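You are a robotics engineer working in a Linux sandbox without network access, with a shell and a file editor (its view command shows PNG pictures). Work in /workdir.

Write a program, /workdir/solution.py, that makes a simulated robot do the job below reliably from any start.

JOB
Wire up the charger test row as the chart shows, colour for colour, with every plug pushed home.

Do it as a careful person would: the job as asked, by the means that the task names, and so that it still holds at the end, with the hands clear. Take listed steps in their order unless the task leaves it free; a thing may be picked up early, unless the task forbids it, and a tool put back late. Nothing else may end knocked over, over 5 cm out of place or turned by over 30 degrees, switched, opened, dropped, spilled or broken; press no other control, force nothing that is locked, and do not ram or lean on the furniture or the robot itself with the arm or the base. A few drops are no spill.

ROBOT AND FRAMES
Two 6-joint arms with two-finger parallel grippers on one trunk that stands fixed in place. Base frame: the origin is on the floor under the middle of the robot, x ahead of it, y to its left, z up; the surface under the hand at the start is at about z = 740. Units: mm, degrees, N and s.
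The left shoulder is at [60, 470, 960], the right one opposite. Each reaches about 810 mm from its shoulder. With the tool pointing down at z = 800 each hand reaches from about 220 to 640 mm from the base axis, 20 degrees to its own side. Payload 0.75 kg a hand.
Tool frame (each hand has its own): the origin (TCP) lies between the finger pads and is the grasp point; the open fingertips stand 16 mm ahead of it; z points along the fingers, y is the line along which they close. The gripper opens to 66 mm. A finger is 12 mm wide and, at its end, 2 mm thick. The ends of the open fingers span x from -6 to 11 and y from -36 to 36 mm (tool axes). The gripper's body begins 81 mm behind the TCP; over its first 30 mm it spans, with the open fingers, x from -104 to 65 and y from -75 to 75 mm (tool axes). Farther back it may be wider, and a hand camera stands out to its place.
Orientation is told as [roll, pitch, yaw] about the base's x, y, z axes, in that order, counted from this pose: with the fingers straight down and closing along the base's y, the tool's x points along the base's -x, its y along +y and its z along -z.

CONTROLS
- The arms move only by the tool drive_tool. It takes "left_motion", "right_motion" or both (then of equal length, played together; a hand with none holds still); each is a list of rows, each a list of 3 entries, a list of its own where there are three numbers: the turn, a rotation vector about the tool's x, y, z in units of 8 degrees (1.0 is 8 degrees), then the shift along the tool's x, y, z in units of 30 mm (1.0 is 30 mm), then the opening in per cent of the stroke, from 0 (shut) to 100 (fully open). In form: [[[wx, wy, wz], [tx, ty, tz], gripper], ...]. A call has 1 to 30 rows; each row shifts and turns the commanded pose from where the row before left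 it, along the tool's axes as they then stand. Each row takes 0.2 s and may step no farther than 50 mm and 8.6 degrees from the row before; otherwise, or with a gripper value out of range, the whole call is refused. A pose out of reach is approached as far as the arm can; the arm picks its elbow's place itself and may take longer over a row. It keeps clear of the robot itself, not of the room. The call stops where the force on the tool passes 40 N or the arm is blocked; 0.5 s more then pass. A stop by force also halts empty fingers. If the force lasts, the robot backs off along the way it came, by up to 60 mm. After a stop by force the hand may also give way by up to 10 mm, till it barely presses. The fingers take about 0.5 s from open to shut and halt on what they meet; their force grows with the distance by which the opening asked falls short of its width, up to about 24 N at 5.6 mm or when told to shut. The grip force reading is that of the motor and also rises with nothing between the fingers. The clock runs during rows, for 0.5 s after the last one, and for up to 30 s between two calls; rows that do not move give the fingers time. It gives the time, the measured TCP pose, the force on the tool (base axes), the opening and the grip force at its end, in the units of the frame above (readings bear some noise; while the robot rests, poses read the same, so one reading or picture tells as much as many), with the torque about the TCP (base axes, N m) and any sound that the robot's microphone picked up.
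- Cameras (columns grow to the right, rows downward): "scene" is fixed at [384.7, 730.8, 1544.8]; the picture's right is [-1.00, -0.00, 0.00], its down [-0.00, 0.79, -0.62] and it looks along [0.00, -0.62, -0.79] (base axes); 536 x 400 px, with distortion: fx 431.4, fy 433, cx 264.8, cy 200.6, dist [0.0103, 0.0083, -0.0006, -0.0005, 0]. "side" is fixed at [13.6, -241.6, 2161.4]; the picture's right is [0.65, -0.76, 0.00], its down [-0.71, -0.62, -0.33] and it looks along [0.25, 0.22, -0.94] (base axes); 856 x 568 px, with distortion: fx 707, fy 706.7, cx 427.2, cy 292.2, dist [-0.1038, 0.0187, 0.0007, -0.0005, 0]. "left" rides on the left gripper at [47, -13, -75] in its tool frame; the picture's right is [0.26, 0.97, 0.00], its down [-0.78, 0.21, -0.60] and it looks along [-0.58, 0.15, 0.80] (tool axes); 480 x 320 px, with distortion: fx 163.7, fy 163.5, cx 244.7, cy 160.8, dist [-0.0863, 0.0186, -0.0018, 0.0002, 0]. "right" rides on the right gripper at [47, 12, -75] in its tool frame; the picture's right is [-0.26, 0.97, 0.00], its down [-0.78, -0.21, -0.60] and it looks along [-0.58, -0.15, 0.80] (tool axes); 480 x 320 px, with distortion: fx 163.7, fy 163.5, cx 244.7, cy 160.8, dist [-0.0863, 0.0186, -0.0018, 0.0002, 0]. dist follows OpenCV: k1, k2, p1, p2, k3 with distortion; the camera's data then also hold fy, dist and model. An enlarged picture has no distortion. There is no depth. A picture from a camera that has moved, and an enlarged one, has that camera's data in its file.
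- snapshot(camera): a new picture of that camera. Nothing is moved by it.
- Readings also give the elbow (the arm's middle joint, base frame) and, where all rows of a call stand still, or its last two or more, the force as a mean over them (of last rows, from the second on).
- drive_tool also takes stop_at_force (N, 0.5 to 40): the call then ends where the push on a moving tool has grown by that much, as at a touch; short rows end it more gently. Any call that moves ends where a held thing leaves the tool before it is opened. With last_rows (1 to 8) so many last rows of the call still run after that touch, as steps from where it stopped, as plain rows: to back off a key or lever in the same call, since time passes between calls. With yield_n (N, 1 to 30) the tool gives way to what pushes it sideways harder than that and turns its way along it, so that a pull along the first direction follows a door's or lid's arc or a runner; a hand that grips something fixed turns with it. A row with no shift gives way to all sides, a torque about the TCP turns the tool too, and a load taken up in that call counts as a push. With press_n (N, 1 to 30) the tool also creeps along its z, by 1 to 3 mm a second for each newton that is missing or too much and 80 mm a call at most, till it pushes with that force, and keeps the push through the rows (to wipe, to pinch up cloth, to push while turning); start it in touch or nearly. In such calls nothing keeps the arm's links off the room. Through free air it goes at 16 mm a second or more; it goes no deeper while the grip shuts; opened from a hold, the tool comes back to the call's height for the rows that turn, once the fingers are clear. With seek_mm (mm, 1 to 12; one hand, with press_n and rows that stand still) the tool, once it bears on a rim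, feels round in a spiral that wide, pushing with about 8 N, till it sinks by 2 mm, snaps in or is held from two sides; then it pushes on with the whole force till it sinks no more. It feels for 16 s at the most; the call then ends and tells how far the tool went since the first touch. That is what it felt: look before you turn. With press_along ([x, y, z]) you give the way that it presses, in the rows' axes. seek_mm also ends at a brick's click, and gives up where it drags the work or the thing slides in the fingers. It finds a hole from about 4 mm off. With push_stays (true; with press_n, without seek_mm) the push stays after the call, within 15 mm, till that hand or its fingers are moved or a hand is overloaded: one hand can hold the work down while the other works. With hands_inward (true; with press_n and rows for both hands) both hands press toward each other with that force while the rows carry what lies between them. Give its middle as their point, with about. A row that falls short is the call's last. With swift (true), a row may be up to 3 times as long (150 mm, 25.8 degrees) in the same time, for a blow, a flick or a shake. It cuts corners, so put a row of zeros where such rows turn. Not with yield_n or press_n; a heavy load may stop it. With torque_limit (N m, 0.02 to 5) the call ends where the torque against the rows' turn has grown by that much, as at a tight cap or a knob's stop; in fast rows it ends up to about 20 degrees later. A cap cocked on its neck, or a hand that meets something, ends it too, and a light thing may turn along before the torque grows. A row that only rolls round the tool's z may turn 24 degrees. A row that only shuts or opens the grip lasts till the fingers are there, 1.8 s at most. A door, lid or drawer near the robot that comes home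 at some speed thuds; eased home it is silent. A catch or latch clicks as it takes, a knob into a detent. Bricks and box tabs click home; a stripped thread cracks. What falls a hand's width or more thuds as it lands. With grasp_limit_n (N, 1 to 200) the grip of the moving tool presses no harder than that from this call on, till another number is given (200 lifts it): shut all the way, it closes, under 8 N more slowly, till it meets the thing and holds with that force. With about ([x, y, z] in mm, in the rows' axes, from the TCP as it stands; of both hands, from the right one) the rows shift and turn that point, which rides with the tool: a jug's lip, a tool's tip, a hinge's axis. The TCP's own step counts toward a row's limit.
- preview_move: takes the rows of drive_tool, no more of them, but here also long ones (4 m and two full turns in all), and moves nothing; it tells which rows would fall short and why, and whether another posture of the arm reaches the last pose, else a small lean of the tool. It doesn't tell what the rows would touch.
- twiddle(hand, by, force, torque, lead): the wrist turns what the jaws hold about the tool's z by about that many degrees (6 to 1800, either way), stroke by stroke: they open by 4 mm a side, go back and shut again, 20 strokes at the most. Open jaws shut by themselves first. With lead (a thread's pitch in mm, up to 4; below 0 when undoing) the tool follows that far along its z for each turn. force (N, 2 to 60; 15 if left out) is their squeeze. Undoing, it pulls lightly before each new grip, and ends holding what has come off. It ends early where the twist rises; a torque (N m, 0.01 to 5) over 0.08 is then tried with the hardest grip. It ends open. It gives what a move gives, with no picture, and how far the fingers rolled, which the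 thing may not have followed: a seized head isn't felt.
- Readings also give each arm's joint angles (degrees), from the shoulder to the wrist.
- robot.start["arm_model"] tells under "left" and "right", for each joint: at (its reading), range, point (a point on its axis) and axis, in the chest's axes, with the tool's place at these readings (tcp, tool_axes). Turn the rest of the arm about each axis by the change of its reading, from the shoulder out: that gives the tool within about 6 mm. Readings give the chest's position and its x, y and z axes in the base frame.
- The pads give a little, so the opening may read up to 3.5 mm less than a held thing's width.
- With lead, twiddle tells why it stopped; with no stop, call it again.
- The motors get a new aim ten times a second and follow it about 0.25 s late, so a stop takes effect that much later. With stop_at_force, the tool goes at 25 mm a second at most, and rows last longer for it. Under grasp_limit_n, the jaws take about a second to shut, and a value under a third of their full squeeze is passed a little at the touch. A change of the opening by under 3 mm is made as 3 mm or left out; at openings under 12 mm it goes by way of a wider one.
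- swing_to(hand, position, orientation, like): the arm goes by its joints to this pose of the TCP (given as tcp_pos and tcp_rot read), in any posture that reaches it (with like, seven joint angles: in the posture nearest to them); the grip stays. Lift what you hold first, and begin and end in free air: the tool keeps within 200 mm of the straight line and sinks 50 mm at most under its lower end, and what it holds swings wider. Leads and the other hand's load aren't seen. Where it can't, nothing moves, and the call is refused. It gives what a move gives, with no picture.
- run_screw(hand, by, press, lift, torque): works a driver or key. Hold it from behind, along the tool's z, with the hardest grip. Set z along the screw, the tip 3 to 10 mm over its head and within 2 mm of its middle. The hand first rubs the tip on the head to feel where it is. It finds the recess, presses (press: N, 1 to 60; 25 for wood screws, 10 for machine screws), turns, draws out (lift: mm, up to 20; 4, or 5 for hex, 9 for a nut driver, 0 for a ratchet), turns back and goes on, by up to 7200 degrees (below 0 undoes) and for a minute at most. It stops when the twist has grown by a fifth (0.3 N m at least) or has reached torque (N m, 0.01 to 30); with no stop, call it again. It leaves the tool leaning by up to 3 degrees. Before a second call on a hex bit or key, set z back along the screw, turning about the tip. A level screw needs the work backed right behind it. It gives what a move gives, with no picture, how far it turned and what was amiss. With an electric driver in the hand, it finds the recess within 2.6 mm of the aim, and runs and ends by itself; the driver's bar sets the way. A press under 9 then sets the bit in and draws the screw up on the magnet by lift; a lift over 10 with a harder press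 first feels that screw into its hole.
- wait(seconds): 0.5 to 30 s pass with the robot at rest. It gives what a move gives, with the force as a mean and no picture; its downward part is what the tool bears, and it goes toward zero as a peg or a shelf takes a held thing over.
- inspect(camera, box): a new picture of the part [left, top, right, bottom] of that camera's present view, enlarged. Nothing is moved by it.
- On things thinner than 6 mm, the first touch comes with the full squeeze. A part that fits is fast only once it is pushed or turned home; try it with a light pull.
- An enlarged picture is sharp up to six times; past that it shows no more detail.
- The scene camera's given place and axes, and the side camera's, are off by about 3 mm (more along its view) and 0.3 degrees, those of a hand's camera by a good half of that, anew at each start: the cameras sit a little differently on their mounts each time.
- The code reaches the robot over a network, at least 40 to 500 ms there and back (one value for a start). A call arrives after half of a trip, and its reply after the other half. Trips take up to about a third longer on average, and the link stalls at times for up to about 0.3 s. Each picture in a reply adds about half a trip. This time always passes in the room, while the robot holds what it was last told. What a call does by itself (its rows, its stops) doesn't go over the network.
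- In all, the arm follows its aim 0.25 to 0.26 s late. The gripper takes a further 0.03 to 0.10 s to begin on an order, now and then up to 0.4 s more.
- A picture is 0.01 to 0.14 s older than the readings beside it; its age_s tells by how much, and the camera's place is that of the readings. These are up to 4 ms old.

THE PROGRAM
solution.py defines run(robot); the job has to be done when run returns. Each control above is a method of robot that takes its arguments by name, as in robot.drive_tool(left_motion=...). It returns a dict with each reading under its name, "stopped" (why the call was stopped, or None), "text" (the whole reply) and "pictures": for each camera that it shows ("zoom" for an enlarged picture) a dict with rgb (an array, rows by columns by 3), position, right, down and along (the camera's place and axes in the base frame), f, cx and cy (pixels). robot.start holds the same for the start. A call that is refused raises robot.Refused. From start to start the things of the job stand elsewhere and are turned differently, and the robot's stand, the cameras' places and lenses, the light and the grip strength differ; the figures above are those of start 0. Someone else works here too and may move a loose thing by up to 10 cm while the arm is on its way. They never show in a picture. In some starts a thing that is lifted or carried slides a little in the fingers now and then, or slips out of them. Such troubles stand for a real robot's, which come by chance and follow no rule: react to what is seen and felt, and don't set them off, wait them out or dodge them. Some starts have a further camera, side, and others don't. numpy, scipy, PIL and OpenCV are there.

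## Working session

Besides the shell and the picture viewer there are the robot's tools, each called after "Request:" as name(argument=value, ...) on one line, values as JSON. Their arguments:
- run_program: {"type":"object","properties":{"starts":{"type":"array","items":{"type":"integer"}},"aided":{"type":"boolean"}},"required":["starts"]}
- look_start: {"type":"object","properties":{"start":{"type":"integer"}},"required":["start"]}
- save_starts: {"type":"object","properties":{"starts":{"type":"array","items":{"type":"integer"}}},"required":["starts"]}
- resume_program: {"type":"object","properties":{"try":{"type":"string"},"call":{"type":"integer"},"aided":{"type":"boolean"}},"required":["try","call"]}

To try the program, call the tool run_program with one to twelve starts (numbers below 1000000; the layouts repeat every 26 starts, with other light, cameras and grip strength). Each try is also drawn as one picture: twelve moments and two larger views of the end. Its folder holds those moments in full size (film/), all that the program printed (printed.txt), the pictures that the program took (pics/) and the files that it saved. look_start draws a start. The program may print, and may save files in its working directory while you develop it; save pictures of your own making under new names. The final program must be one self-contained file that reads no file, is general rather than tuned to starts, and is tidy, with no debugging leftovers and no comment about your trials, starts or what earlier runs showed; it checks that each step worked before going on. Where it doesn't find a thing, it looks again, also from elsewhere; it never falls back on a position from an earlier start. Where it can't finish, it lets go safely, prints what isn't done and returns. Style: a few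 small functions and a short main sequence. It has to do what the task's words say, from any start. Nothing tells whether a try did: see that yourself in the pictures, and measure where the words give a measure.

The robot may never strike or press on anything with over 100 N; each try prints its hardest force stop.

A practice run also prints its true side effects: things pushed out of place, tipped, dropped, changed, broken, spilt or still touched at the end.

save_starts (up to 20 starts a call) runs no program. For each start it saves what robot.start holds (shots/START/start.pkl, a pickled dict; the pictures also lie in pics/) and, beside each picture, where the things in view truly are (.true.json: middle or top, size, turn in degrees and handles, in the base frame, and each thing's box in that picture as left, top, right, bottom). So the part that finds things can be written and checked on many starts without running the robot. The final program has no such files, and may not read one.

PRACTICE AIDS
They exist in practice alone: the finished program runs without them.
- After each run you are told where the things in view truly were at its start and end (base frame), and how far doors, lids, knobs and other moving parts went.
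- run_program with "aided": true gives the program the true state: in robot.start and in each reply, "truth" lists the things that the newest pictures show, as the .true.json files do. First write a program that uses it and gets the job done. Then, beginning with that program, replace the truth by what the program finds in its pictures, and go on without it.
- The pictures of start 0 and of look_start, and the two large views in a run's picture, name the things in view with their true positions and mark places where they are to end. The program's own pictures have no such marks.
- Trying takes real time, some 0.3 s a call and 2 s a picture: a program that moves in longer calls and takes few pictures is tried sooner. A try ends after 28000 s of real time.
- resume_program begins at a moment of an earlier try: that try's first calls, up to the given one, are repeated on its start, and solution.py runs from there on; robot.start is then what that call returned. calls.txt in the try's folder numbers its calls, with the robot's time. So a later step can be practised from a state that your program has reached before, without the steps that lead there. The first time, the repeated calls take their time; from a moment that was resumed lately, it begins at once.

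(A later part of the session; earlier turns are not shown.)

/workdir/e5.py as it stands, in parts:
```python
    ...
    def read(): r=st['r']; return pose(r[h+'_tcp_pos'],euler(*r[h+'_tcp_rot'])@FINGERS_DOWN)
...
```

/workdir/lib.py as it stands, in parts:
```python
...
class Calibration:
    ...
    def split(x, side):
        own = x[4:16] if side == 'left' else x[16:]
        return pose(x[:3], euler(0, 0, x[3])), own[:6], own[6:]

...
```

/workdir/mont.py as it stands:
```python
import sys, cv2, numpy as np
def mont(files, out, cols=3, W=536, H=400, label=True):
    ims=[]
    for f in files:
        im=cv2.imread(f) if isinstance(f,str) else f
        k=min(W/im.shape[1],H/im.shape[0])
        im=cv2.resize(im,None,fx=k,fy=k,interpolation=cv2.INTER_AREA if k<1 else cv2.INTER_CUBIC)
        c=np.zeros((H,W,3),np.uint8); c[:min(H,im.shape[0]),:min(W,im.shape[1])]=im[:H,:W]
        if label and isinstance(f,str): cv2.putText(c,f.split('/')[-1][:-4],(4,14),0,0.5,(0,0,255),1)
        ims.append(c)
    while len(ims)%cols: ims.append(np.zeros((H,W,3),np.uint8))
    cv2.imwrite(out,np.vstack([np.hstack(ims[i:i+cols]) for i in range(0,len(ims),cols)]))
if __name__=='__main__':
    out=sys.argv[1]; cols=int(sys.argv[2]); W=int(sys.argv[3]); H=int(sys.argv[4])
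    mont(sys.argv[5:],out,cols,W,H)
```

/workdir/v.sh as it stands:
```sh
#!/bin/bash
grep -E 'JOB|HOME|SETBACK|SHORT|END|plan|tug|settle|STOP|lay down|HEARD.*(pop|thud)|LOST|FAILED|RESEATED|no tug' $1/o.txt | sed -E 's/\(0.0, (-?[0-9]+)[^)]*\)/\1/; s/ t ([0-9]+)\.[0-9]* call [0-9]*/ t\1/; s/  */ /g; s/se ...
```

```bash
cd /workdir && ls runs/034_start22/f3*.jpg; python3 mont.py m.png 3 536 400 runs/034_start22/f347.jpg runs/034_start22/f348.jpg runs/034_start22/d349*.jpg; grep -n 'f347' runs/034_start22/o.txt
```

```text
runs/034_start22/f347.jpg
runs/034_start22/f348.jpg
1611:    [f347]
```

View /workdir/m.png

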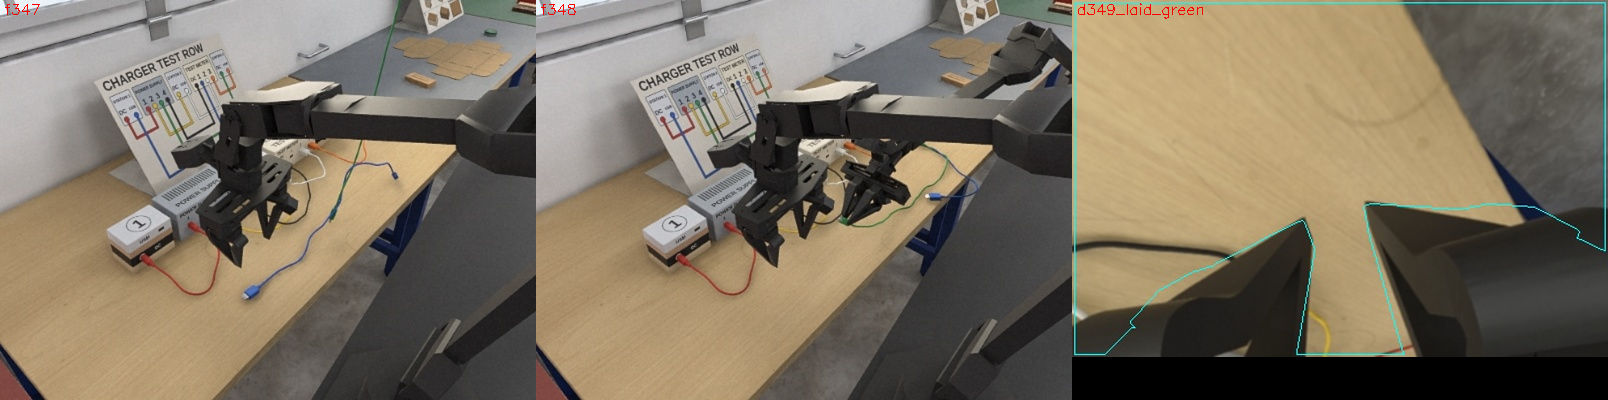

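```bash
cd /workdir && sed -n 1595,1640p runs/034_start22/o.txt | cut -c1-220
```

```text
   hoist? 139.5 [-263.25 -345.75] right stage 3.3 3.7 [-242.9  132.1    6. ] [  0.   0. 100.]
   hoist? -292.0 [-263.25 -345.75] right stage 3.8 inf False
   hoist? -292.0 [-102.25  220.25] left stage 4.0 3.7 [-240.  -321.5    6. ] [  0.   0. -90.]
JOB green (0.0, 139.5, 33.9) [-263.2 -345.8    6. ] [   0.    0. -120.] ('HOIST', 'right', '[-242.9  132.1    6. ] [  0.   0. 100.]') try 0 t 2773.6 call 1718
  sight green [-265.4 -346.5    4.1] [  -3.     2.  -120.7] 49 0.96 merit 30.1 under -2.5
    [d344]
  plan stage right 0.7 (20, -12) lies -3.0 clutter 0 0
  sight green [-265.9 -347.2    4.5] [  -0.7    1.  -120.3] 49 1.0 merit 33.4 under -1.7
    [d345]
    l [0.44 0.33 6.75] [0.78 0.63 0.72] [-9.3 -8.9  4.9]
    l [-0.61 -0.79  2.09] [1.21 1.07 0.92] [-9.4 -7.8  5.5]
    l [-0.3  -0.19  1.06] [1.15 0.98 0.45] [-12.6 -10.7   9.4]
  lowered [-0.3  -0.19  1.06] [1.15 0.98 0.45]
  held green [-3.7  0.5 16.6] [177.  -19.4 179.5] 18 0.9 merit 10.4 open 10.8 moved [  2.41   0.63   1.46 -14.11  -0.15   0.63]
    [d346]
  hoisted [-215.6 -163.1  652. ] [ -1.2 -74.6  19.6] [ 3.2 18.2 12.8]
    [f347]
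  hoisted [-237.7  119.5  107.5] [  2.5 -41.6  80.4] [ -9.4 -16.7   7.7]
    [f348]
  lay down [-240.    20.     7.5] [-0.  0. 60.] twist 3.1393253385593596
    l [ 1.47 -0.21  9.82] [-0.31  0.34  1.07] [-13.5 -26.4   3.6]
  HEARD thud, thud right 2822.1
    l [1.17 2.37 7.13] [-1.1  -1.35 -0.52] [-13.9 -26.5   3. ]
    l [-0.21 -0.69  1.08] [-0.66 -0.14  1.  ] [-0.7 -1.3  3.5]
  lowered [-0.21 -0.69  1.08] [-0.66 -0.14  1.  ]
  HEARD thud right 2827.4
  HEARD thud right 2829.3
  lagging [ 1.29  4.35 20.97]
    [d349]
  look [-63.75 378.75   6.  ] left
    [d350]
  look [-252.75  378.75    6.  ] left
    [d351]
  look [-63.75  36.75   6.  ] left
    [d352]
  look [-302.25 -171.75    6.  ] left
    [d353]
  look [ -63.75 -335.25    6.  ] right
    [d354]
  look [-302.25 -411.75    6.  ] right
    [d355]
  look [ -3.75 119.25   6.  ] left
    [d356]
  look [-186.75  119.25    6.  ] left
    [d357]
  look [-297.75  200.25    6.  ] left
```

```bash
cd /workdir && ./w.sh runs/034_start22 150 | grep -v 'no tug' | head -60; cat w.sh
```

```text
red 346 [-84 466 70]#0 t152|ins L r 7|HOME
yellow 27 [-149 -76 100] HL[-75 -42 -90]#0 t252|stg L r -5 cl 15 23|tug [-140 -333 -90] R 0 by [-103 -60 0]
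yellow 179 [-210 -465 -80] HR[-240 122 90]#0 t346|stg R|lay [-220 0 60] tw -0|SB the hand is held back
yellow 27 [-222 -3 60] HL[-75 -42 -90]#1 t463|ins L|F|HOME
orange -219 [-93 -395 -100] HR[-60 -159 90]#0 t652|ins R|F|F|F|F|F|HOME
orange -346 [-75 -454 -50]#0 t889|ins R|F|HOME
black 99 [-93 85 70] HL[-60 276 60]#0 t1005|ins L|POP|F||lay [-100 -20 0]
LOST yellow 179 -2
LOST yellow 27 False
yellow 179 [-15 178 4]#2 t1077|stg L cl 11 0|F|F|F|F|RESEATED
black -99 [-263 -117 -80]#0 t1334|ins L|F|HOME
white -179 [-156 349 90] HL[-179 -281 -80]#0 t1438|stg L|lay [-180 -180 -60]
white -179 [-13 -179 0] HR[-96 -499 -60]#2 t1641|ins R|POP|F|F|HOME
white -27 False#0 t1775|tug [-285 -224 18] R 0 by [77 -20 0]|F|
white -27 False#1 t1858|SB out of reach|tug [-189 -206 18] R 1 by [96 25 0]
white -27 [-296 -219 -160]#2 t1962|turn R 4 r -89 cl 3 1|lay [-160 -220 -60] tw 58
white -27 [-144 -380 -80]#3 t2028|stg R r -14|lay [-140 -100 0]
white -27 [-155 -114 -50]#4 t2083|turn R 4 r 89|SB UNDER
white -27 [-153 -126 -50]#5 t2115|turn R 4 r 89|lay [-160 -220 -60] tw -57
white -27 [-156 -209 -20]#6 t2181|turn R 6 r 62|lay [-200 -260 -60] tw -38
white -179 [-13 -179 0] HR[-96 -499 -60]#3 t2249|ins R|POP|HOME
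LOST black -99 -1
black -99 [-14 -98 -4]#1 t2366|stg L r -7 cl 12 0|RESEATED
white -27 [-257 -243 -90]#8 t2411|ins L r 6 cl 14 9|tug [-260 -186 -90] R 0 by [135 36 0]
white -27 [-144 -203 -40]#9 t2458|turn R 4 r 51|lay [-180 -240 -60] tw -24
white -27 [-173 -245 -60]#10 t2519|ins L r 43|settle -20|F|F|F|HOME
green -292 [-120 281 70] HL[-240 -321 -90]#0 t2679|stg L cl 1 11|tug [-141 219 66] L 0 by [-0 -80 0]
green 139 [-263 -345 -120] HR[-242 132 100]#0 t2773|stg R|lay [-240 20 60] tw 3|thud, THUD|THUD|THUD
END 10 {'green': [139, (0, -292, 29)], 'blue': [(0, 292, 68), (0, -139, 33)]} real 4518
#!/bin/bash
# only the steps that are not a plain direct insertion
./v.sh $1 400 | grep -E '\||LOST|END' | sed -E "s/ \('HOIST', '([LR])', '([^']*)'\)/ H\1\2/; s/ None#/#/" | sed 's/None None inf None/NONE/; s/SETBACK outer/SB/; s/another lead has come up with the plug/SNAG/; s/something is under the fingers/UNDER/; s/the fingers have not[a-z ]*/MISS/; s/ (\([0-9]*\), \(-\?[0-9]*\)) r/ r/; s/STOP force/F/g; s/lay down/lay/; s/insert \([LR]\) [0-9]/ins \1/; s/stage \([LR]\) [0-9]/stg \1/; s/ tw -\?[0-9]$//; s/ cl 0 0//; s/ r -\?[0-4]\([ |]\)/\1/; s/tug [a-z]* /tug /' | grep -vE "${3:-ins [LR]( cl [0-9] [0-9])?\|HOME$}" | cut -c1-${2:-170}
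```

```bash
cd /workdir && ./w.sh runs/034_start58 150 | grep -v 'no tug' | head -70
```

```text
yellow 179 [-111 -264 -100] HR[-60 277 80]#0 t601|ins R|SB SNAG
yellow 179 [-111 -265 -100] HR[-75 242 90]#1 t721|ins R|tug [-105 -200 78] R 0 by [-20 77 0]
black 99 [-39 241 90] HL[-217 423 100]#0 t1085|stg L r -15|lay [-160 360 60]
black 99 [-150 201 90]#1 t1395|ins R|settle -0|F|F|F|FAILED|lay [-100 120 0]
black 99 [-100 123 40]#2 t1619|ins L cl 3 0|F|POP|F|F|F|F|F|F|F|HOME
LOST red 219 -2
red 219 [-15 220 1]#1 t1862|ins L cl 1 0|F|F|RESEATED
white -179 [-96 413 90] HL[-165 -126 -90]#0 t1958|stg L|lay [-160 60 -60]
white -27 [-152 371 60]#0 t2085|stg L cl 0 2|lay [-160 260 60]
white -27 [-159 263 40]#1 t2200|stg L cl 0 4|lay [-160 60 -60]
white -27 [-119 5 90]#2 t2389|turn R 3 r -85|lay [-120 -120 0] tw 53
white -27 [-127 -83 40]#3 t2440|turn R 4 r -61|lay [-100 -140 0] tw 27
white -27 [-98 -137 0]#4 t2491|ins R r -48|settle 1|HOME
green 139 [-198 -255 -90] HR[-57 252 80]#0 t2732|stg R cl 0 1|lay [-160 200 90]
blue -139 [-248 277 90] HL[-228 -153 -100]#0 t3198|stg L cl 0 3|THUD|STOP L the||
blue 292 [-129 -294 -90] HR[-56 273 80]#0 t3341|stg R cl 13 12|tug [-126 -192 -78] R 0 by [0 120 0]|F|
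blue 292 [-128 -294 -90] HR[-56 293 80]#1 t3370|stg R cl 12 10|tug [-132 -150 84] R 0 by [0 120 0]
blue 292 [-159 -173 -110] HR[-56 273 80]#2 t3457|stg R cl 7 7|thud, THUD|STOP L the||
blue -139 [-183 -168 -30]#1 t3604|stg R r 59 cl 0 7|lay [-120 -100 0] tw -87
blue -139 [-176 -126 -10]#2 t3731|turn R 1 r -50 cl 0 7|lay [-140 -100 0]
blue -139 [-177 -101 -10]#3 t3838|turn R 4 r -64 cl 0 6|lay [-140 -100 0] tw 30
blue -139 [-176 -96 0]#4 t3974|ins R r -43 cl 0 7|SETBACK no way to the socket with this hold|lay [-100 -40 30] tw 89
blue -139 [-178 -42 0]#5 t4105|turn R 4 r -51 cl 0 11|tug [-257 -56 12] R 0 by [0 100 0]
blue 292 [-191 44 10]#3 t4215|stg L r -42 cl 0 2|lay [-180 120 0]
LOST yellow 179 -1
LOST black 99 -2
black 99 [-15 100 -1]#3 t8401|ins L r -10|F|F|F|F|F|F|F|F|RESEATED
yellow 179 [-14 180 0]#3 t8443|ins L r 20 cl 9 7|F|F|F|RESEATED
END 12 {'blue': [292, (0, -139, 33)]} real 3776
```

```bash
cd /workdir && cat > h1.py <<'E'
import re,glob,sys
rows=[]
for run in sorted(sum((glob.glob(f'runs/{r}_start*') for r in sys.argv[1:]),[])):
    L=open(run+'/o.txt').read().split('\n'); job=None; home={}
    for i,l in enumerate(L):
        if l.startswith('JOB'): job=l; kind=None
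        if l.startswith('  plan'): kind=l.split()[1]
        if l.startswith('HOME'): home[l.split()[1]]=home.get(l.split()[1],0)+1
        if l.startswith('  hoisted') and job.split()[1] in('green','blue'):
            c=job.split()[1]; o='blue' if c=='green' else 'green'
            f=re.search(r'f\d+',L[i+1])
            if f: rows.append((run,c,kind,home.get(o,0),f.group(),l[10:].split(']')[0]))
for a in rows: print(*a)
E
python3 h1.py 031 033 034 | awk 'NR%2==1' | cut -c6-80
```

```text
031_start10 green stage 0 f273 [-165.3  -83.3  665.8
031_start16 green insert 0 f282 [-121.5   34.1  662.3
031_start16 blue stage 2 f350 [-121.7 -320.   663.6
031_start18 green stage 0 f257 [-212.1   45.5  660.9
031_start18 blue stage 2 f300 [-192.5  -27.   664.7
031_start19 green stage 0 f281 [-188.   -48.6  659.7
031_start19 blue stage 2 f325 [-253.6    5.9  663.2
031_start4 green stage 0 f223 [-173.1  -50.5  659.4
031_start4 blue stage 2 f270 [-234.7  102.7  651.6
033_start11 green stage 0 f734 [-185.2 -164.5  659.5
033_start11 blue stage 2 f814 [-257.9   46.8  664.2
033_start52 green stage 0 f219 [-183.1 -109.8  662.2
033_start52 blue stage 2 f280 [-248.1  121.9  660.5
033_start54 green stage 0 f265 [-113.8 -167.4  662.8
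033_start54 blue stage 2 f337 [-254.3  -91.2  658.2
033_start57 green stage 0 f231 [-208.5 -238.3  664.5
033_start57 blue stage 2 f278 [-274.7  -73.3  660.4
033_start58 blue stage 0 f454 [-258.7   62.5  652. 
033_start58 green stage 2 f604 [-207.6    2.1  661. 
033_start59 green stage 0 f225 [-178.2 -180.6  663.2
033_start59 blue stage 2 f274 [-196.1   35.6  662. 
033_start65 green stage 0 f217 [-215.8   76.   660.2
033_start67 blue stage 2 f281 [-264.9    3.1  658.7
033_start69 green stage 0 f311 [-159.2  -30.4  652.2
033_start69 green stage 0 f345 [-177.7  -15.1  655.7
033_start69 blue stage 2 f388 [-252.9  240.2  666.5
034_start11 green stage 0 f324 [-166.4  -29.2  658. 
034_start11 blue stage 2 f424 [-260.6   51.   665.4
034_start20 green stage 0 f244 [-202.4   -3.5  659.7
034_start21 blue stage 2 f278 [-267.4  -96.5  654.4
034_start22 green stage 0 f347 [-215.6 -163.1  652. 
034_start23 green stage 0 f230 [-171.7 -101.3  662.9
034_start58 green stage 0 f300 [-207.8    7.   659.6
034_start58 blue stage 2 f357 [-255.6   60.8  646.7
034_start78 blue stage 2 f241 [-249.8   58.9  662.6
034_start79 blue stage 0 f241 [-156.1  -28.7  660.8
034_start80 green stage 0 f372 [-109.6   25.6  653. 
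034_start81 blue stage 2 f256 [-205.7  165.5  653.9
034_start81 blue stage 2 f349 [-151.   -41.5  653.8
```

```bash
cd /workdir && cat > h2.py <<'E'
import sys,cv2,numpy as np,subprocess
rows=[l.split() for l in subprocess.run('python3 h1.py 031 033 034',shell=True,capture_output=True,text=True).stdout.strip().split('\n')]
pairs=[(a,b) for a,b in zip(rows[::2],rows[1::2]) if a[3]==sys.argv[1]][int(sys.argv[2]):int(sys.argv[3])]
ims=[]
for a,b in pairs:
    t=[]
    for r in (a,b):
        im=cv2.imread(f'{r[0]}/{r[4]}.jpg')[90:370,80:520].copy(); cv2.putText(im,r[0][5:]+' '+r[1],(2,14),0,0.5,(0,0,255),1); t.append(im)
    ims.append(np.hstack(t))
while len(ims)%2: ims.append(ims[0]*0)
cv2.imwrite('m.png',np.vstack([np.hstack(ims[i:i+2]) for i in range(0,len(ims),2)]))
E
python3 h2.py 0 0 10
```

```text
(no output)
```

View /workdir/m.png

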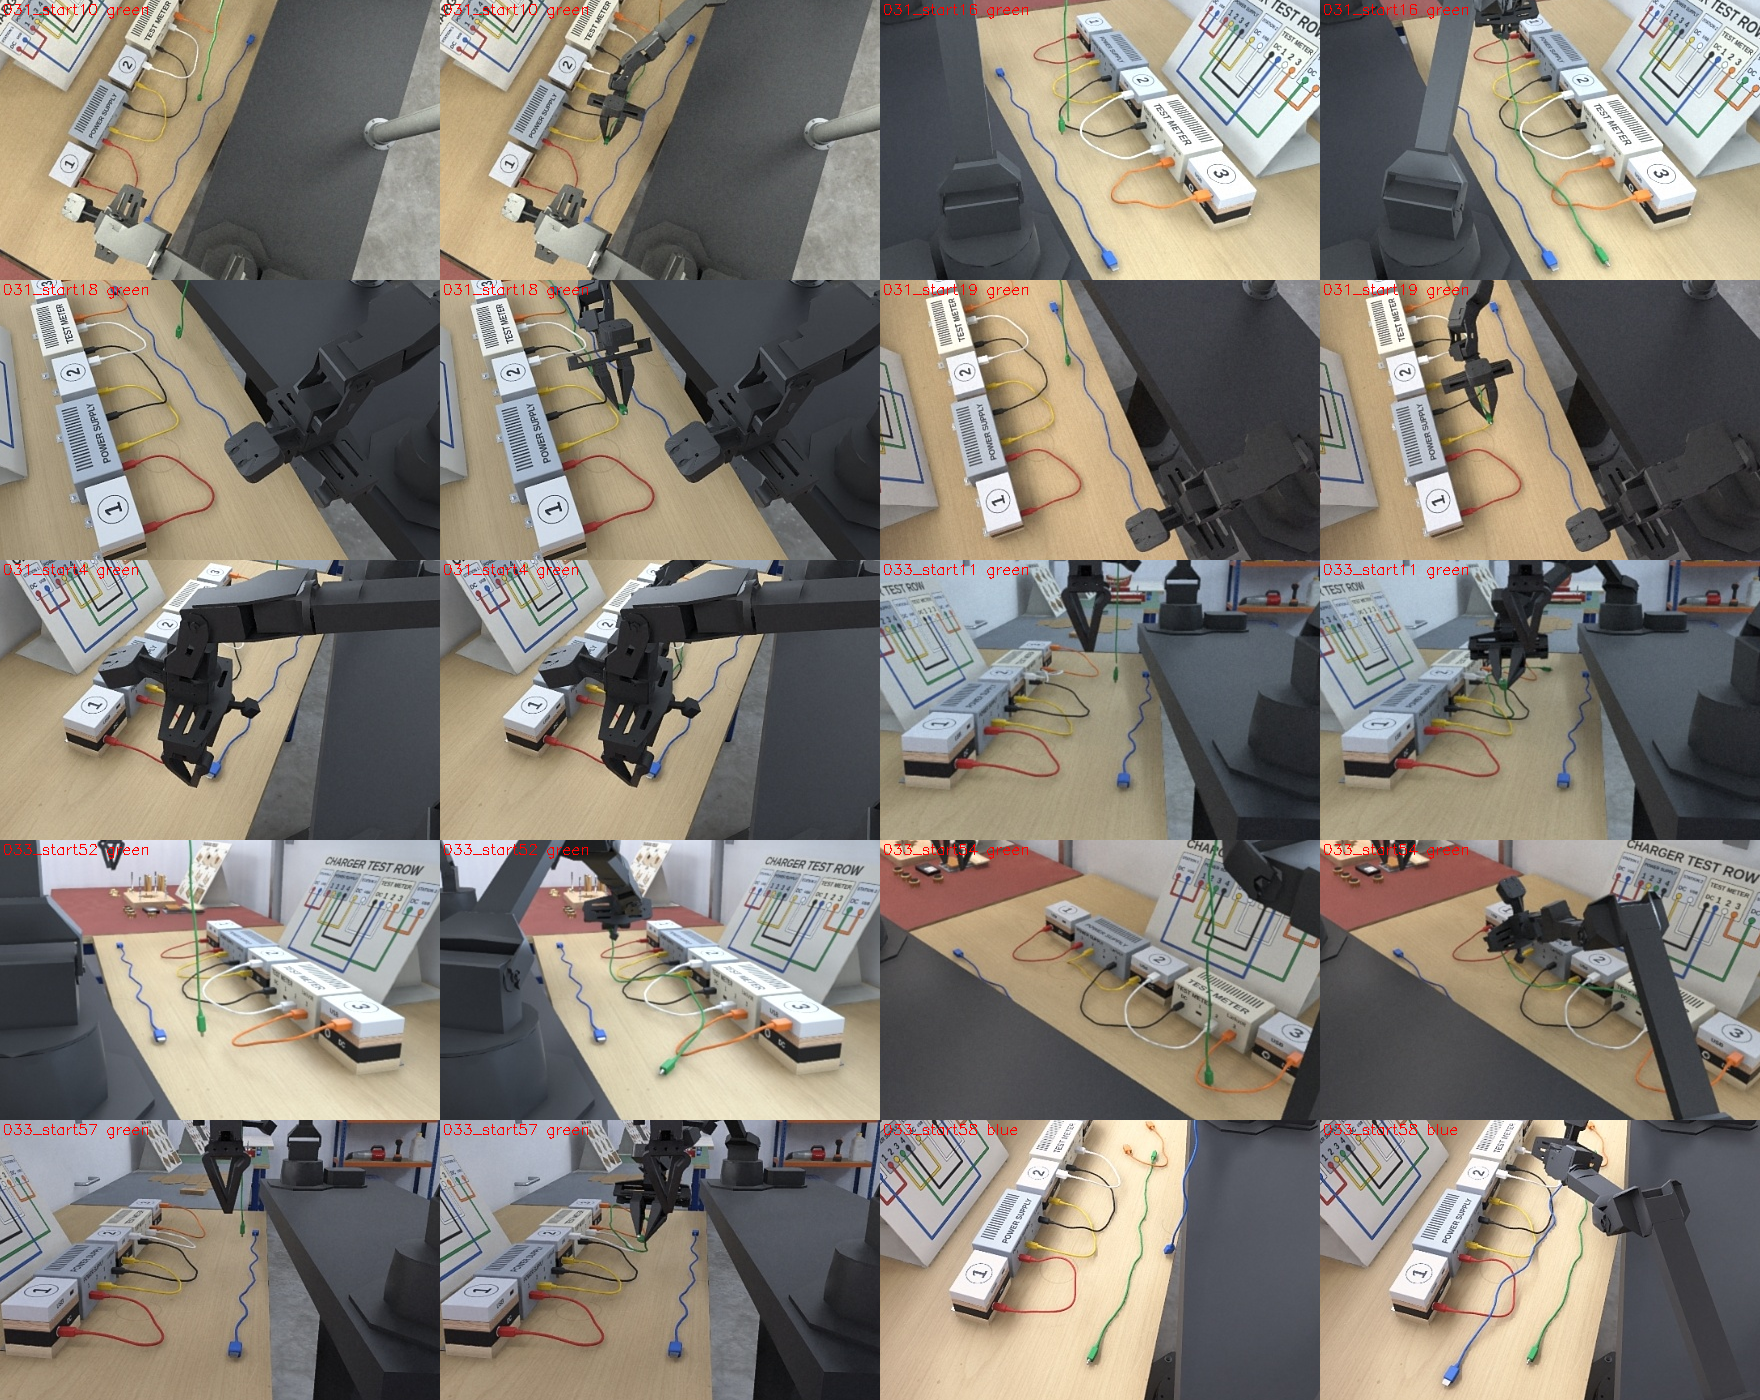

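```bash
cd /workdir && grep -n 'held thing' runs/03*/o.txt runs/02[5-9]*/o.txt | cut -c1-200; n=$(grep -n 'held thing' runs/034_start58/o.txt | head -1 | cut -d: -f1); sed -n $((n-14)),$((n+3))p runs/034_start58/o.txt | cut -c1-200;  n=$(grep -n 'STOP.*held thing' runs/034_start58/o.txt | sed -n 2p | cut -d: -f1); sed -n $((n-14)),$((n+3))p runs/034_start58/o.txt | cut -c1-200
```

```text
runs/034_start58/o.txt:1530:STOP left stopped in row 16 (left hand): the held thing left the tool; the commanded pose is now the measured one [-188.18  298.89  659.04]
runs/034_start58/o.txt:1531:  SETBACK stopped in row 16 (left hand): the held thing left the tool; the commanded pose is now the measured one
runs/034_start58/o.txt:1532:  SETBACK outer stopped in row 16 (left hand): the held thing left the tool; the commanded pose is now the measured one
runs/034_start58/o.txt:1643:STOP right stopped in row 23 (right hand): the held thing left the tool; the commanded pose is now the measured one [-161.84 -310.11  654.86]
runs/034_start58/o.txt:1644:  SETBACK stopped in row 23 (right hand): the held thing left the tool; the commanded pose is now the measured one
runs/034_start58/o.txt:1645:  SETBACK outer stopped in row 23 (right hand): the held thing left the tool; the commanded pose is now the measured one
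runs/034_start80/o.txt:401:STOP right stopped in row 6 (right hand): the held thing left the tool; the commanded pose is now the measured one [-188.14 -258.09  399.72]
runs/034_start80/o.txt:402:  SETBACK stopped in row 6 (right hand): the held thing left the tool; the commanded pose is now the measured one
runs/034_start80/o.txt:403:  SETBACK outer stopped in row 6 (right hand): the held thing left the tool; the commanded pose is now the measured one
runs/025_start1/o.txt:1693:STOP right stopped in row 5 (right hand): the held thing left the tool; the commanded pose is now the measured one [-118.61 -206.32  105.44]
runs/025_start1/o.txt:1694:  SETBACK outer stopped in row 5 (right hand): the held thing left the tool; the commanded pose is now the measured one
runs/025_start1/o.txt:1822:STOP right stopped in row 1 (right hand): the held thing left the tool; the commanded pose is now the measured one [ -26.71 -180.2    48.8 ]
runs/025_start2/o.txt:1148:STOP right stopped in row 6 (right hand): the held thing left the tool; the commanded pose is now the measured one [-75.62 -18.05 112.97]
runs/025_start2/o.txt:1149:  SETBACK stopped in row 6 (right hand): the held thing left the tool; the commanded pose is now the measured one
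runs/025_start2/o.txt:1150:  SETBACK outer stopped in row 6 (right hand): the held thing left the tool; the commanded pose is now the measured one
runs/027_start11/o.txt:1147:STOP right stopped in row 13 (right hand): the held thing left the tool; the commanded pose is now the measured one [-171.3   -33.11   34.81]
runs/027_start11/o.txt:1148:  SETBACK outer stopped in row 13 (right hand): the held thing left the tool; the commanded pose is now the measured one
runs/027_start12/o.txt:1594:STOP left stopped in row 23 (left hand): the held thing left the tool; the commanded pose is now the measured one [-111.44  231.99  100.73]
runs/027_start12/o.txt:1595:  SETBACK outer stopped in row 23 (left hand): the held thing left the tool; the commanded pose is now the measured one
runs/027_start12/o.txt:1638:STOP left stopped in row 4 (left hand): the held thing left the tool; the commanded pose is now the measured one [-63.26 144.    49.15]
runs/027_start12/o.txt:1639:  SETBACK outer stopped in row 4 (left hand): the held thing left the tool; the commanded pose is now the measured one
runs/027_start16/o.txt:411:STOP left stopped in row 7 (left hand): the held thing left the tool; the commanded pose is now the measured one [-72.2  162.27  60.42]
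runs/027_start16/o.txt:412:  SETBACK outer stopped in row 7 (left hand): the held thing left the tool; the commanded pose is now the measured one
runs/027_start4/o.txt:1387:STOP right stopped in row 18 (right hand): the held thing left the tool; the commanded pose is now the measured one [-60.64   1.05 147.07]
runs/027_start4/o.txt:1388:  SETBACK outer stopped in row 18 (right hand): the held thing left the tool; the commanded pose is now the measured one
runs/027_start4/o.txt:1431:STOP right stopped in row 16 (right hand): the held thing left the tool; the commanded pose is now the measured one [-176.94 -280.88  208.59]
runs/027_start4/o.txt:1432:  SETBACK outer stopped in row 16 (right hand): the held thing left the tool; the commanded pose is now the measured one
    l [-0.27 -0.56  3.08] [ 0.22 -0.23  0.66] [-7.9 12.2  3.4]
    l [ 0.68 -0.25  1.84] [-0.24  0.12 -0.2 ] [-7.7 10.5  7.6]
    l [ 0.68 -0.45  1.88] [-0.91  0.68 -0.81] [-6.8 13.2 10.2]
    l [ 0.82 -0.38  1.8 ] [-1.31  1.12 -1.79] [-6.6 12.2 11.9]
    l [ 0.83 -0.5   1.71] [-1.8   1.39 -2.56] [-5.1 12.  14.5]
  lowered [ 0.93 -0.46  1.97] [0.23 0.15 0.62]
  held blue [-1.4 -0.8 20.2] [ 175.1  -20.  -179.6] 30 0.97 merit 17.2 open 16.9 moved [ 1.34 -1.1  -1.02  6.6  -0.32 -0.45]
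    [d356]
  lagging [ 9.82 12.   15.67]
  lagging [ 9.52 12.   15.67]
  lagging [ 9.32 12.   15.67]
  hoisted [-255.6   60.8  646.7] [  5.9 -73.3 -46.8] [-1.  -3.6 -6.9]
    [f357]
  HEARD thud left 3249.3
STOP left stopped in row 16 (left hand): the held thing left the tool; the commanded pose is now the measured one [-188.18  298.89  659.04]
  SETBACK stopped in row 16 (left hand): the held thing left the tool; the commanded pose is now the measured one
  SETBACK outer stopped in row 16 (left hand): the held thing left the tool; the commanded pose is now the measured one
  look [-63.75 378.75   6.  ] left
  plan stage right 0.2 (20, 0) lies 0.4 clutter 7 7
  sight blue [-161.4 -175.     4.9] [  -0.     1.3 -106.5] 51 0.96 merit 34.9 under -1.4
    [d395]
    l [3.44 3.67 9.95] [-1.49 -1.57 -0.68] [-7.7 -5.4  4.8]
    l [0.95 0.53 5.04] [-2.06 -2.15 -0.9 ] [1.  1.7 7.9]
    l [1.39 0.82 4.68] [-3.34 -3.32 -1.89] [-7.5 -7.7 12.5]
    l [1.57 1.05 4.57] [-4.04 -3.73 -3.22] [-5.4 -5.4 17.8]
    l [1.5  1.08 4.32] [-5.   -4.93 -4.44] [-9.  -9.9 17.7]
  lowered [1.78 1.21 4.42] [-2.25 -2.32 -0.94]
  held blue [ 3.9  0.2 17.1] [177.7 -20.2 179.2] 31 0.94 merit 19.1 open 16.9 moved [ 1.73  3.36  0.59 -1.78 -0.34  0.57]
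    [d396]
  hoisted [-286.1 -115.7  661.2] [  0.9 -75.1 -14.7] [  3.6 -11.3 -15.1]
    [f397]
  HEARD thud, thud right 3501.7
STOP right stopped in row 23 (right hand): the held thing left the tool; the commanded pose is now the measured one [-161.84 -310.11  654.86]
  SETBACK stopped in row 23 (right hand): the held thing left the tool; the commanded pose is now the measured one
  SETBACK outer stopped in row 23 (right hand): the held thing left the tool; the commanded pose is now the measured one
  look [-63.75 378.75   6.  ] left
```

```bash
cd /workdir && ls runs/034_start58/film | head -3; python3 mont.py m.png 2 804 600 runs/034_start58/f357.jpg runs/034_start58/f397.jpg; grep -n 'HEARD' runs/034_start80/o.txt | head -5; sed -n 390,402p runs/034_start80/o.txt | cut -c1-160; python3 -c "
import pickle,numpy as np
r=pickle.load(open('rows.pkl','rb'))
print({s:(round(np.mean([k[1] for k in v],0)[0]),round(np.mean([k[1] for k in v],0)[1]),round(np.mean([k[2] for k in v]),1)) for s,v in r.items() if s<26})"
```

```text
00_0s.png
01_166s.png
02_609s.png
81:  HEARD snap left 180.8
129:  HEARD snap left 258.9
251:  HEARD snap right 525.5
351:  HEARD snap right 697.1
400:  HEARD thud right 803.0
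  sight yellow [-143.8  -53.4    3.2] [-1.9  2.  69.8] 52 0.98 merit 31.4 under -3.3
    [d095]
    l [-2.04 -1.78  1.09] [0.93 0.76 2.65] [-5.9 -9.6  4. ]
    l [-0.77  0.27 -2.44] [1.36 0.69 4.05] [ -8.9 -12.2   4.5]
  lowered [-0.77  0.27 -2.44] [1.36 0.69 4.05]
  held yellow [-2.7  0.1 14.3] [-179.1   -4.2 -179.1] 20 0.83 merit 11.2 open 10.8 moved [ 2.21  0.95 -1.58  2.7  -0.79 -0.69]
    [d096]
  rides black [] []
  hoisted [-241.9 -347.8  369.1] [  0.7 -38.   68. ] [  0.8   4.8 -26.7]
    [f097]
  HEARD thud right 803.0
STOP right stopped in row 6 (right hand): the held thing left the tool; the commanded pose is now the measured one [-188.14 -258.09  399.72]
  SETBACK stopped in row 6 (right hand): the held thing left the tool; the commanded pose is now the measured one
{0: (531, -28, np.float64(-6.0)), 1: (480, -25, np.float64(-6.0)), 2: (484, -27, np.float64(-6.0)), 3: (529, -74, np.float64(-6.0)), 4: (530, -78, np.float64(-6.0)), 5: (535, 69, np.float64(-6.0)), 6: (481, -123, np.float64(-6.0)), 7: (532, 31, np.float64(-6.0)), 8: (527, -76, np.float64(-6.0)), 9: (534, 72, np.float64(-6.0)), 10: (481, 66, np.float64(-6.0)), 11: (476, 24, np.float64(-6.0)), 12: (579, -37, np.float64(-6.0)), 13: (525, -83, np.float64(-6.0)), 14: (580, 75, np.float64(-6.0)), 15: (478, -69, np.float64(-6.0)), 16: (482, -129, np.float64(-6.0)), 17: (524, -76, np.float64(-6.0)), 18: (479, -26, np.float64(-6.0)), 19: (528, -74, np.float64(-6.0)), 20: (528, -120, np.float64(-6.0)), 21: (480, 20, np.float64(-6.0)), 22: (578, 74, np.float64(-6.0)), 23: (528, -78, np.float64(-6.0)), 24: (528, -69, np.float64(-6.0)), 25: (526, -23, np.float64(-6.0))}
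```

View /workdir/m.png

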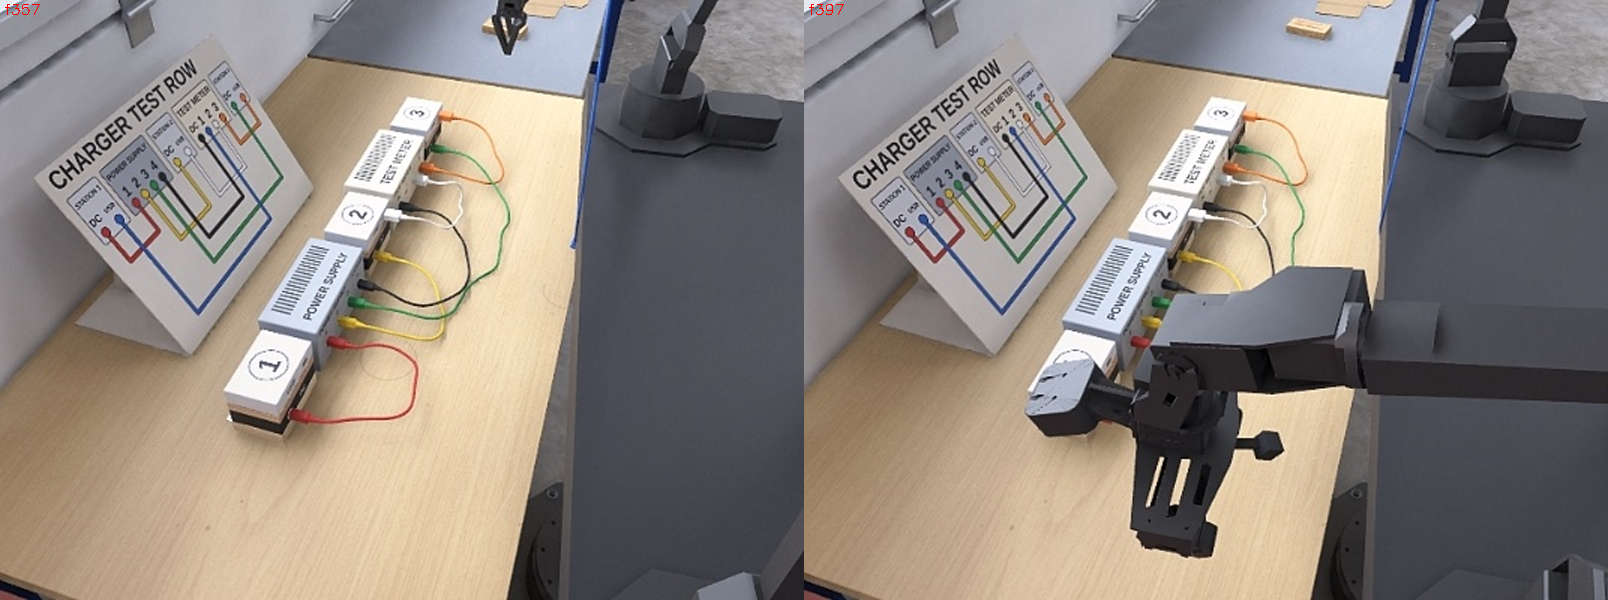

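```bash
cd /workdir && n=$(grep -n 'lay down \[-180.  120' runs/034_start58/o.txt | tail -1 | cut -d: -f1); sed -n $((n-14)),$((n+8))p runs/034_start58/o.txt | cut -c1-170; ls runs/034_start58/*laid_blue* runs/034_start58/*map.png | tail -8; python3 mont.py m.png 2 804 560 $(ls runs/034_start58/*laid_blue* | tail -2) runs/034_start58/end_scene.jpg $(ls runs/034_start58/*map.png | tail -1)
```

```text
runs/034_start58/d378_map.png
runs/034_start58/d380_map.png
runs/034_start58/d421_laid_blue.jpg
runs/034_start58/d444_laid_blue.jpg
runs/034_start58/d461_laid_blue.jpg
runs/034_start58/d484_laid_blue.jpg
runs/034_start58/d504_map.png
runs/034_start58/d523_laid_blue.jpgsed: invalid option -- '1'
Usage: sed [OPTION]... {script-only-if-no-other-script} [input-file]...

  -n, --quiet, --silent
                 suppress automatic printing of pattern space
      --debug
                 annotate program execution
  -e script, --expression=script
                 add the script to the commands to be executed
  -f script-file, --file=script-file
                 add the contents of script-file to the commands to be executed
  --follow-symlinks
                 follow symlinks when processing in place
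  -i[SUFFIX], --in-place[=SUFFIX]
                 edit files in place (makes backup if SUFFIX supplied)
  -l N, --line-length=N
                 specify the desired line-wrap length for the 'l' command
  --posix
                 disable all GNU extensions.
  -E, -r, --regexp-extended
                 use extended regular expressions in the script
                 (for portability use POSIX -E).
  -s, --separate
                 consider files as separate rather than as a single,
                 continuous long stream.
      --sandbox
                 operate in sandbox mode (disable e/r/w commands).
  -u, --unbuffered
                 load minimal amounts of data from the input files and flush
                 the output buffers more often
  -z, --null-data
                 separate lines by NUL characters
      --help     display this help and exit
      --version  output version information and exit

If no -e, --expression, -f, or --file option is given, then the first
non-option argument is taken as the sed script to interpret.  All
remaining arguments are names of input files; if no input files are
specified, then the standard input is read.

GNU sed home page: <https://www.gnu.org/software/sed/>.
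General help using GNU software: <https://www.gnu.org/gethelp/>.
```

View /workdir/m.png

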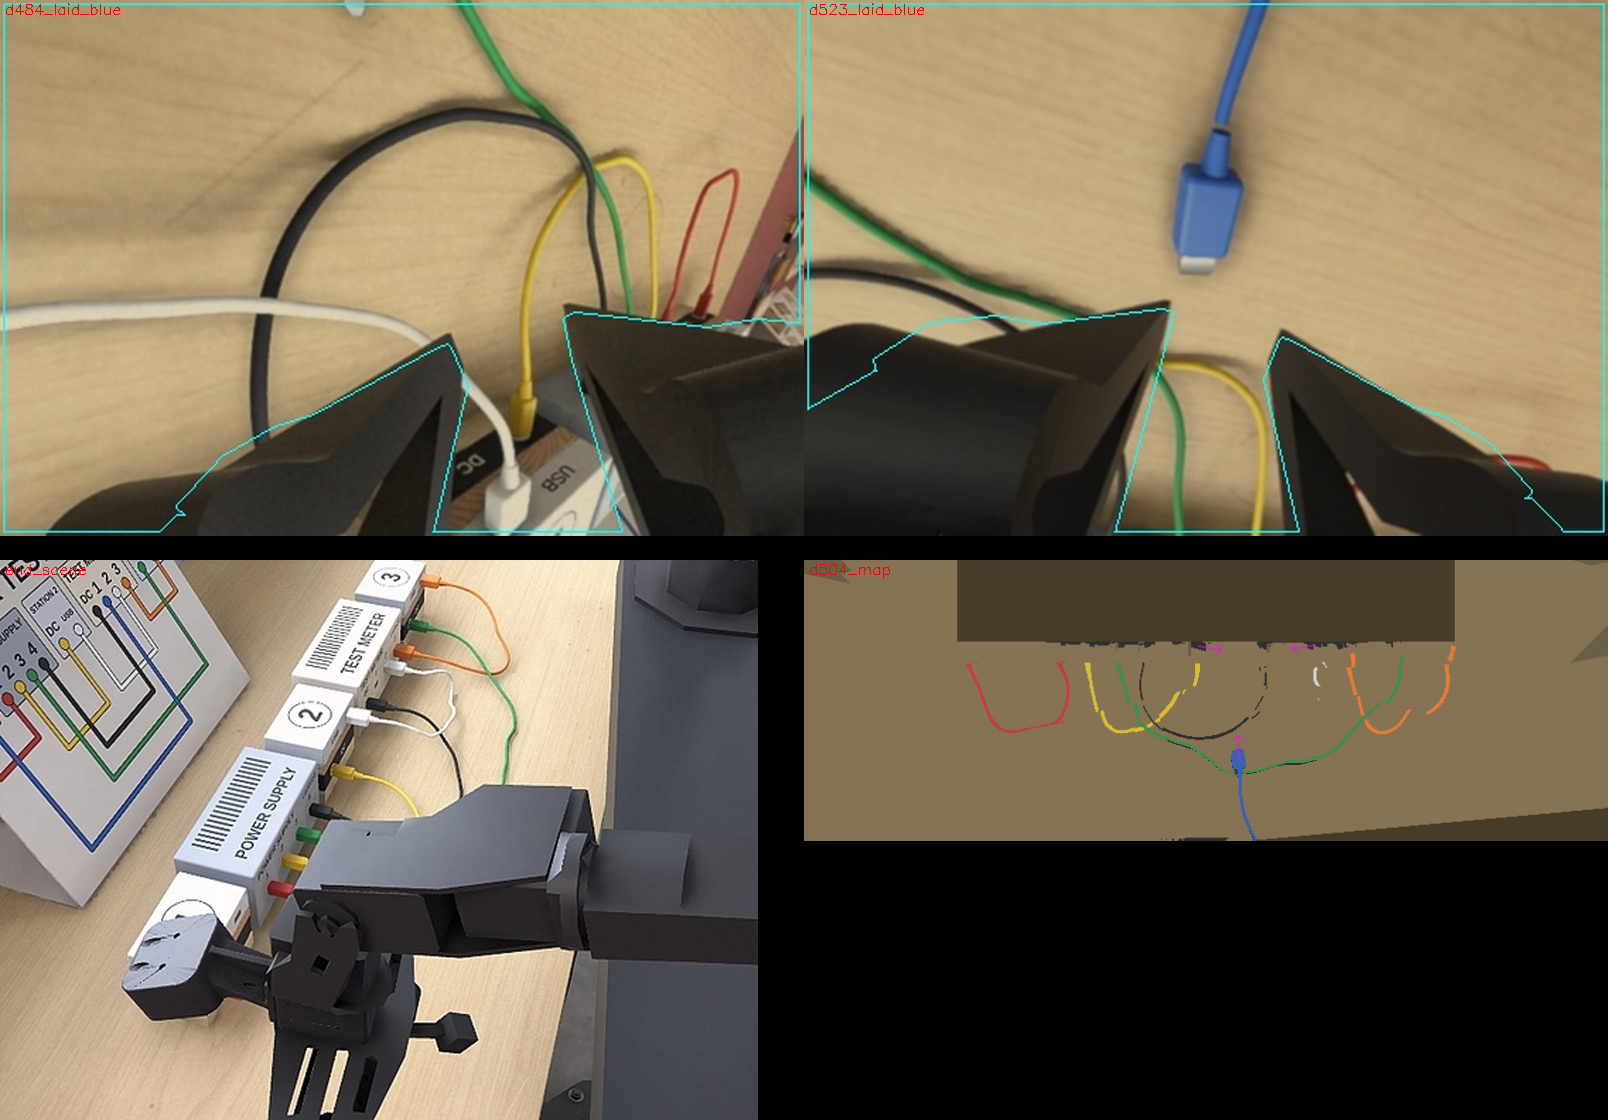

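```bash
cd /workdir && cat > h3.py <<'E'
import re,glob,sys,numpy as np
S={'green':(139.5,-292),'blue':(292,-139.5)}
for run in sorted(sum((glob.glob(f'runs/{r}_start*') for r in sys.argv[1:]),[])):
    L=open(run+'/o.txt').read().split('\n'); P=set(); seen=set(); out=[]
    for l in L:
        m=re.match(r'   hoist\? \S+ \[\s*(\S+)\s+(\S+)\s*\]',l)
        if m: P.add((float(m[1]),float(m[2])))
        if l.startswith('JOB'):
            c=l.split()[1]
            if c in S and c not in seen:
                seen.add(c)
                if 'HOIST' in l and len(P)==2:
                    a,b=sorted(P,key=lambda p:-p[1])
                    out.append(f'{c} L{np.round(a)} R{np.round(b)} drag {np.hypot(b[0]+70,b[1]-S[c][0])-628:.0f} {np.hypot(a[0]+70,a[1]-S[c][1])-628:.0f}')
                else: out.append(c+(' hoist' if 'HOIST' in l else ' plain'))
            P=set()
    print(run[5:],*out,sep=' | ')
E
python3 h3.py 031 033 034; cat t11.py
```

```text
031_start10 | green L[-119.  291.] R[-190. -337.] drag -137 -43 | blue plain
031_start12 | green plain | blue plain
031_start14 | green plain | blue plain
031_start16 | green hoist | blue plain
031_start18 | green L[-211.  355.] R[-205. -275.] drag -192 34 | blue hoist
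031_start19 | green L[-223.  193.] R[-113. -431.] drag -56 -119 | blue L[-254.  462.] R[-239. -180.] drag -126 1
031_start4 | green L[-109.  380.] R[-194. -248.] drag -221 45 | blue hoist
031_start8 | green plain | blue plain
033_start11 | green hoist | blue hoist
033_start52 | green L[-218.  199.] R[-127. -428.] drag -57 -115 | blue L[-238.  450.] R[-244. -184.] drag -121 -15
033_start53 | blue plain | green plain
033_start54 | green L[-95. 333.] R[-109. -300.] drag -187 -2 | blue hoist
033_start55 | green plain | blue plain
033_start57 | green hoist | blue L[-253.  320.] R[-274. -319.] drag 16 -133
033_start58 | blue hoist | green L[-202.  373.] R[-199. -255.] drag -213 50
033_start59 | green L[-107.  312.] R[-191. -313.] drag -160 -23 | blue hoist
033_start61 | green plain | blue plain
033_start65 | green L[-200.  259.] R[-232. -369.] drag -95 -62 | blue plain
033_start67 | green plain | blue hoist
033_start69 | green L[-203.  326.] R[-119. -299.] drag -186 4 | blue L[-245.  252.] R[-215. -383.] drag 63 -199
034_start11 | green hoist | blue hoist
034_start20 | green hoist | blue plain
034_start21 | green plain | blue hoist
034_start22 | green L[-121.  281.] R[-260. -325.] drag -126 -53 | blue plain
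034_start23 | green hoist | blue plain
034_start24 | green plain | blue plain
034_start25 | green plain | blue plain
034_start58 | green L[-200.  378.] R[-199. -256.] drag -212 54 | blue hoist
034_start78 | green plain | blue L[-239.  450.] R[-244. -187.] drag -119 -15
034_start79 | blue hoist | green plain
034_start80 | green L[-95. 330.] R[-112. -305.] drag -182 -5 | blue plain
034_start81 | green plain | blue L[-217.  381.] R[-163. -257.] drag -71 -87
from lib import *
class R: pass
ims=[]
for s in map(int,sys.argv[1:]):
    r=R(); r.start=pickle.load(open(f'shots/{s}/start.pkl','rb'))
    Vs=load_views(f'runs/027_start{s}'); cell=Cell(r); cell.calibration.restart(Vs[0].rec["row"],9); cell.bench=Bench(cell.row)
    for V in Vs:
        if V.rec['tag'][0]!='survey': break
        cell.note(V)
    im=mapimage(cell.bench); b=cell.bench; px=lambda q:tuple(int(v) for v in ((b.CORNER[:2]-q[:2])[::-1]/b.CELL))
    t=time.time(); print('==',s,cell.row[:2,3],next_lead(cell),{c:round(covered(cell,c),1) for c in LEADS},round(time.time()-t,1))
    print({e[1]:''.join(sorted({w.arm.side[0] for w in insertions(cell,c,e)})) for c in LEADS for e in CHART[c]})
    for c in LEADS:
        t=time.time(); j=hoisting_job(cell,loose_ends(cell,c))
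        if j is None: print(c,'NONE'); continue
        print(c,j.socket[1],j.plug[:2,3],j.hoist.arm.side,plan(cell,j).kind,round(time.time()-t,1))
        col=tuple(map(float,TONES[c][::-1])); cv2.arrowedLine(im,px(apply(j.hoist.spot,-(lead_length(c)-5)*X)),px(j.hoist.spot[:3,3]),col,1,tipLength=.03); cv2.circle(im,px(j.plug[:3,3]),14,col,1)
    ims.append(im[60:])
cv2.imwrite('m.png',np.vstack(ims))
```

```bash
cd /workdir && cat mp.py; grep -n 'JOB blue' runs/033_start52/o.txt runs/034_start78/o.txt runs/034_start21/o.txt runs/031_start19/o.txt runs/034_start58/o.txt runs/033_start67/o.txt | grep HOIST | cut -c1-60,170-260
```

```text
"""mp.py run first last [cols]: the map before each job"""
from lib import *
import re
run,a,b=sys.argv[1],int(sys.argv[2]),int(sys.argv[3]); cols=int(sys.argv[4]) if len(sys.argv)>4 else 3
jobs=[re.match(r'JOB (\w+) \(0.0, ([-\d.]+).*?\) (\[.*?\]|False).* try (\d+) t (\d+).* call (\d+)',l) for l in open(run+'/o.txt') if l.startswith('JOB')]
Vs=load_views(run); bench=Bench(Vs[0].rec['row']); ims=[]; k=0
for i,m in enumerate(jobs[:b+1]):
    n=int(m[6]); bench.stale[:]=True
    while k<len(Vs) and Vs[k].rec['n']<=n:
        if Vs[k].rec['tag'][0] in('survey',): bench.paint(Vs[k],Vs[k].rec['row'],BOXES)
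        k+=1
    if i<a: continue
    pal=np.array([TONES[c][::-1] for c in LEADS]+[TONES['wood'][::-1]*0.75],np.uint8); im=pal[bench.cells].copy(); im[bench.stale&(bench.cells==BARE)]=(75,105,120); im[~bench.open]=(40,60,70)
    px=lambda x,y:(int((606-y)/1.5),int((120-x)/1.5))
    for c in LEADS:
        for s in CHART[c]: cv2.circle(im,px(6,s[1]),4,tuple(map(int,TONES[c][::-1])),-1)
    if m[3]!='False': cv2.circle(im,px(*map(float,m[3][1:-1].split()[:2])),16,(255,0,255),1)
    im=im[68:270,50:760].copy(); cv2.putText(im,f'{i} {m[1]} {float(m[2]):.0f} t{m[5]}'+' A'*('ASIDE' in m[0]),(3,195),0,0.55,(255,255,255),1); ims.append(cv2.copyMakeBorder(im,1,1,1,1,0))
while len(ims)%cols: ims.append(ims[0]*0)
cv2.imwrite('m.png',np.vstack([np.hstack(ims[i:i+cols]) for i in range(0,len(ims),cols)]))
runs/033_start52/o.txt:1393:JOB blue (0.0, -139.5, 33.9) [-2 call 1496
runs/034_start78/o.txt:1124:JOB blue (0.0, -139.5, 33.9) [-2 call 1210
runs/034_start21/o.txt:1115:JOB blue (0.0, -139.5, 33.9) [-2 call 1216
runs/031_start19/o.txt:1262:JOB blue (0.0, -139.5, 33.9) [-28.9 call 1383
runs/034_start58/o.txt:1509:JOB blue (0.0, -139.5, 33.9) [-28.9 call 1620
runs/034_start58/o.txt:1573:JOB blue (0.0, 292.0, 68.0) [-12ll 1690
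runs/034_start58/o.txt:1588:JOB blue (0.0, 292.0, 68.0) [-12ll 1704
runs/034_start58/o.txt:1626:JOB blue (0.0, 292.0, 68.0) [-15 call 1747
runs/033_start67/o.txt:1232:JOB blue (0.0, -139.5, 33.9) [-21.6 call 1328
```

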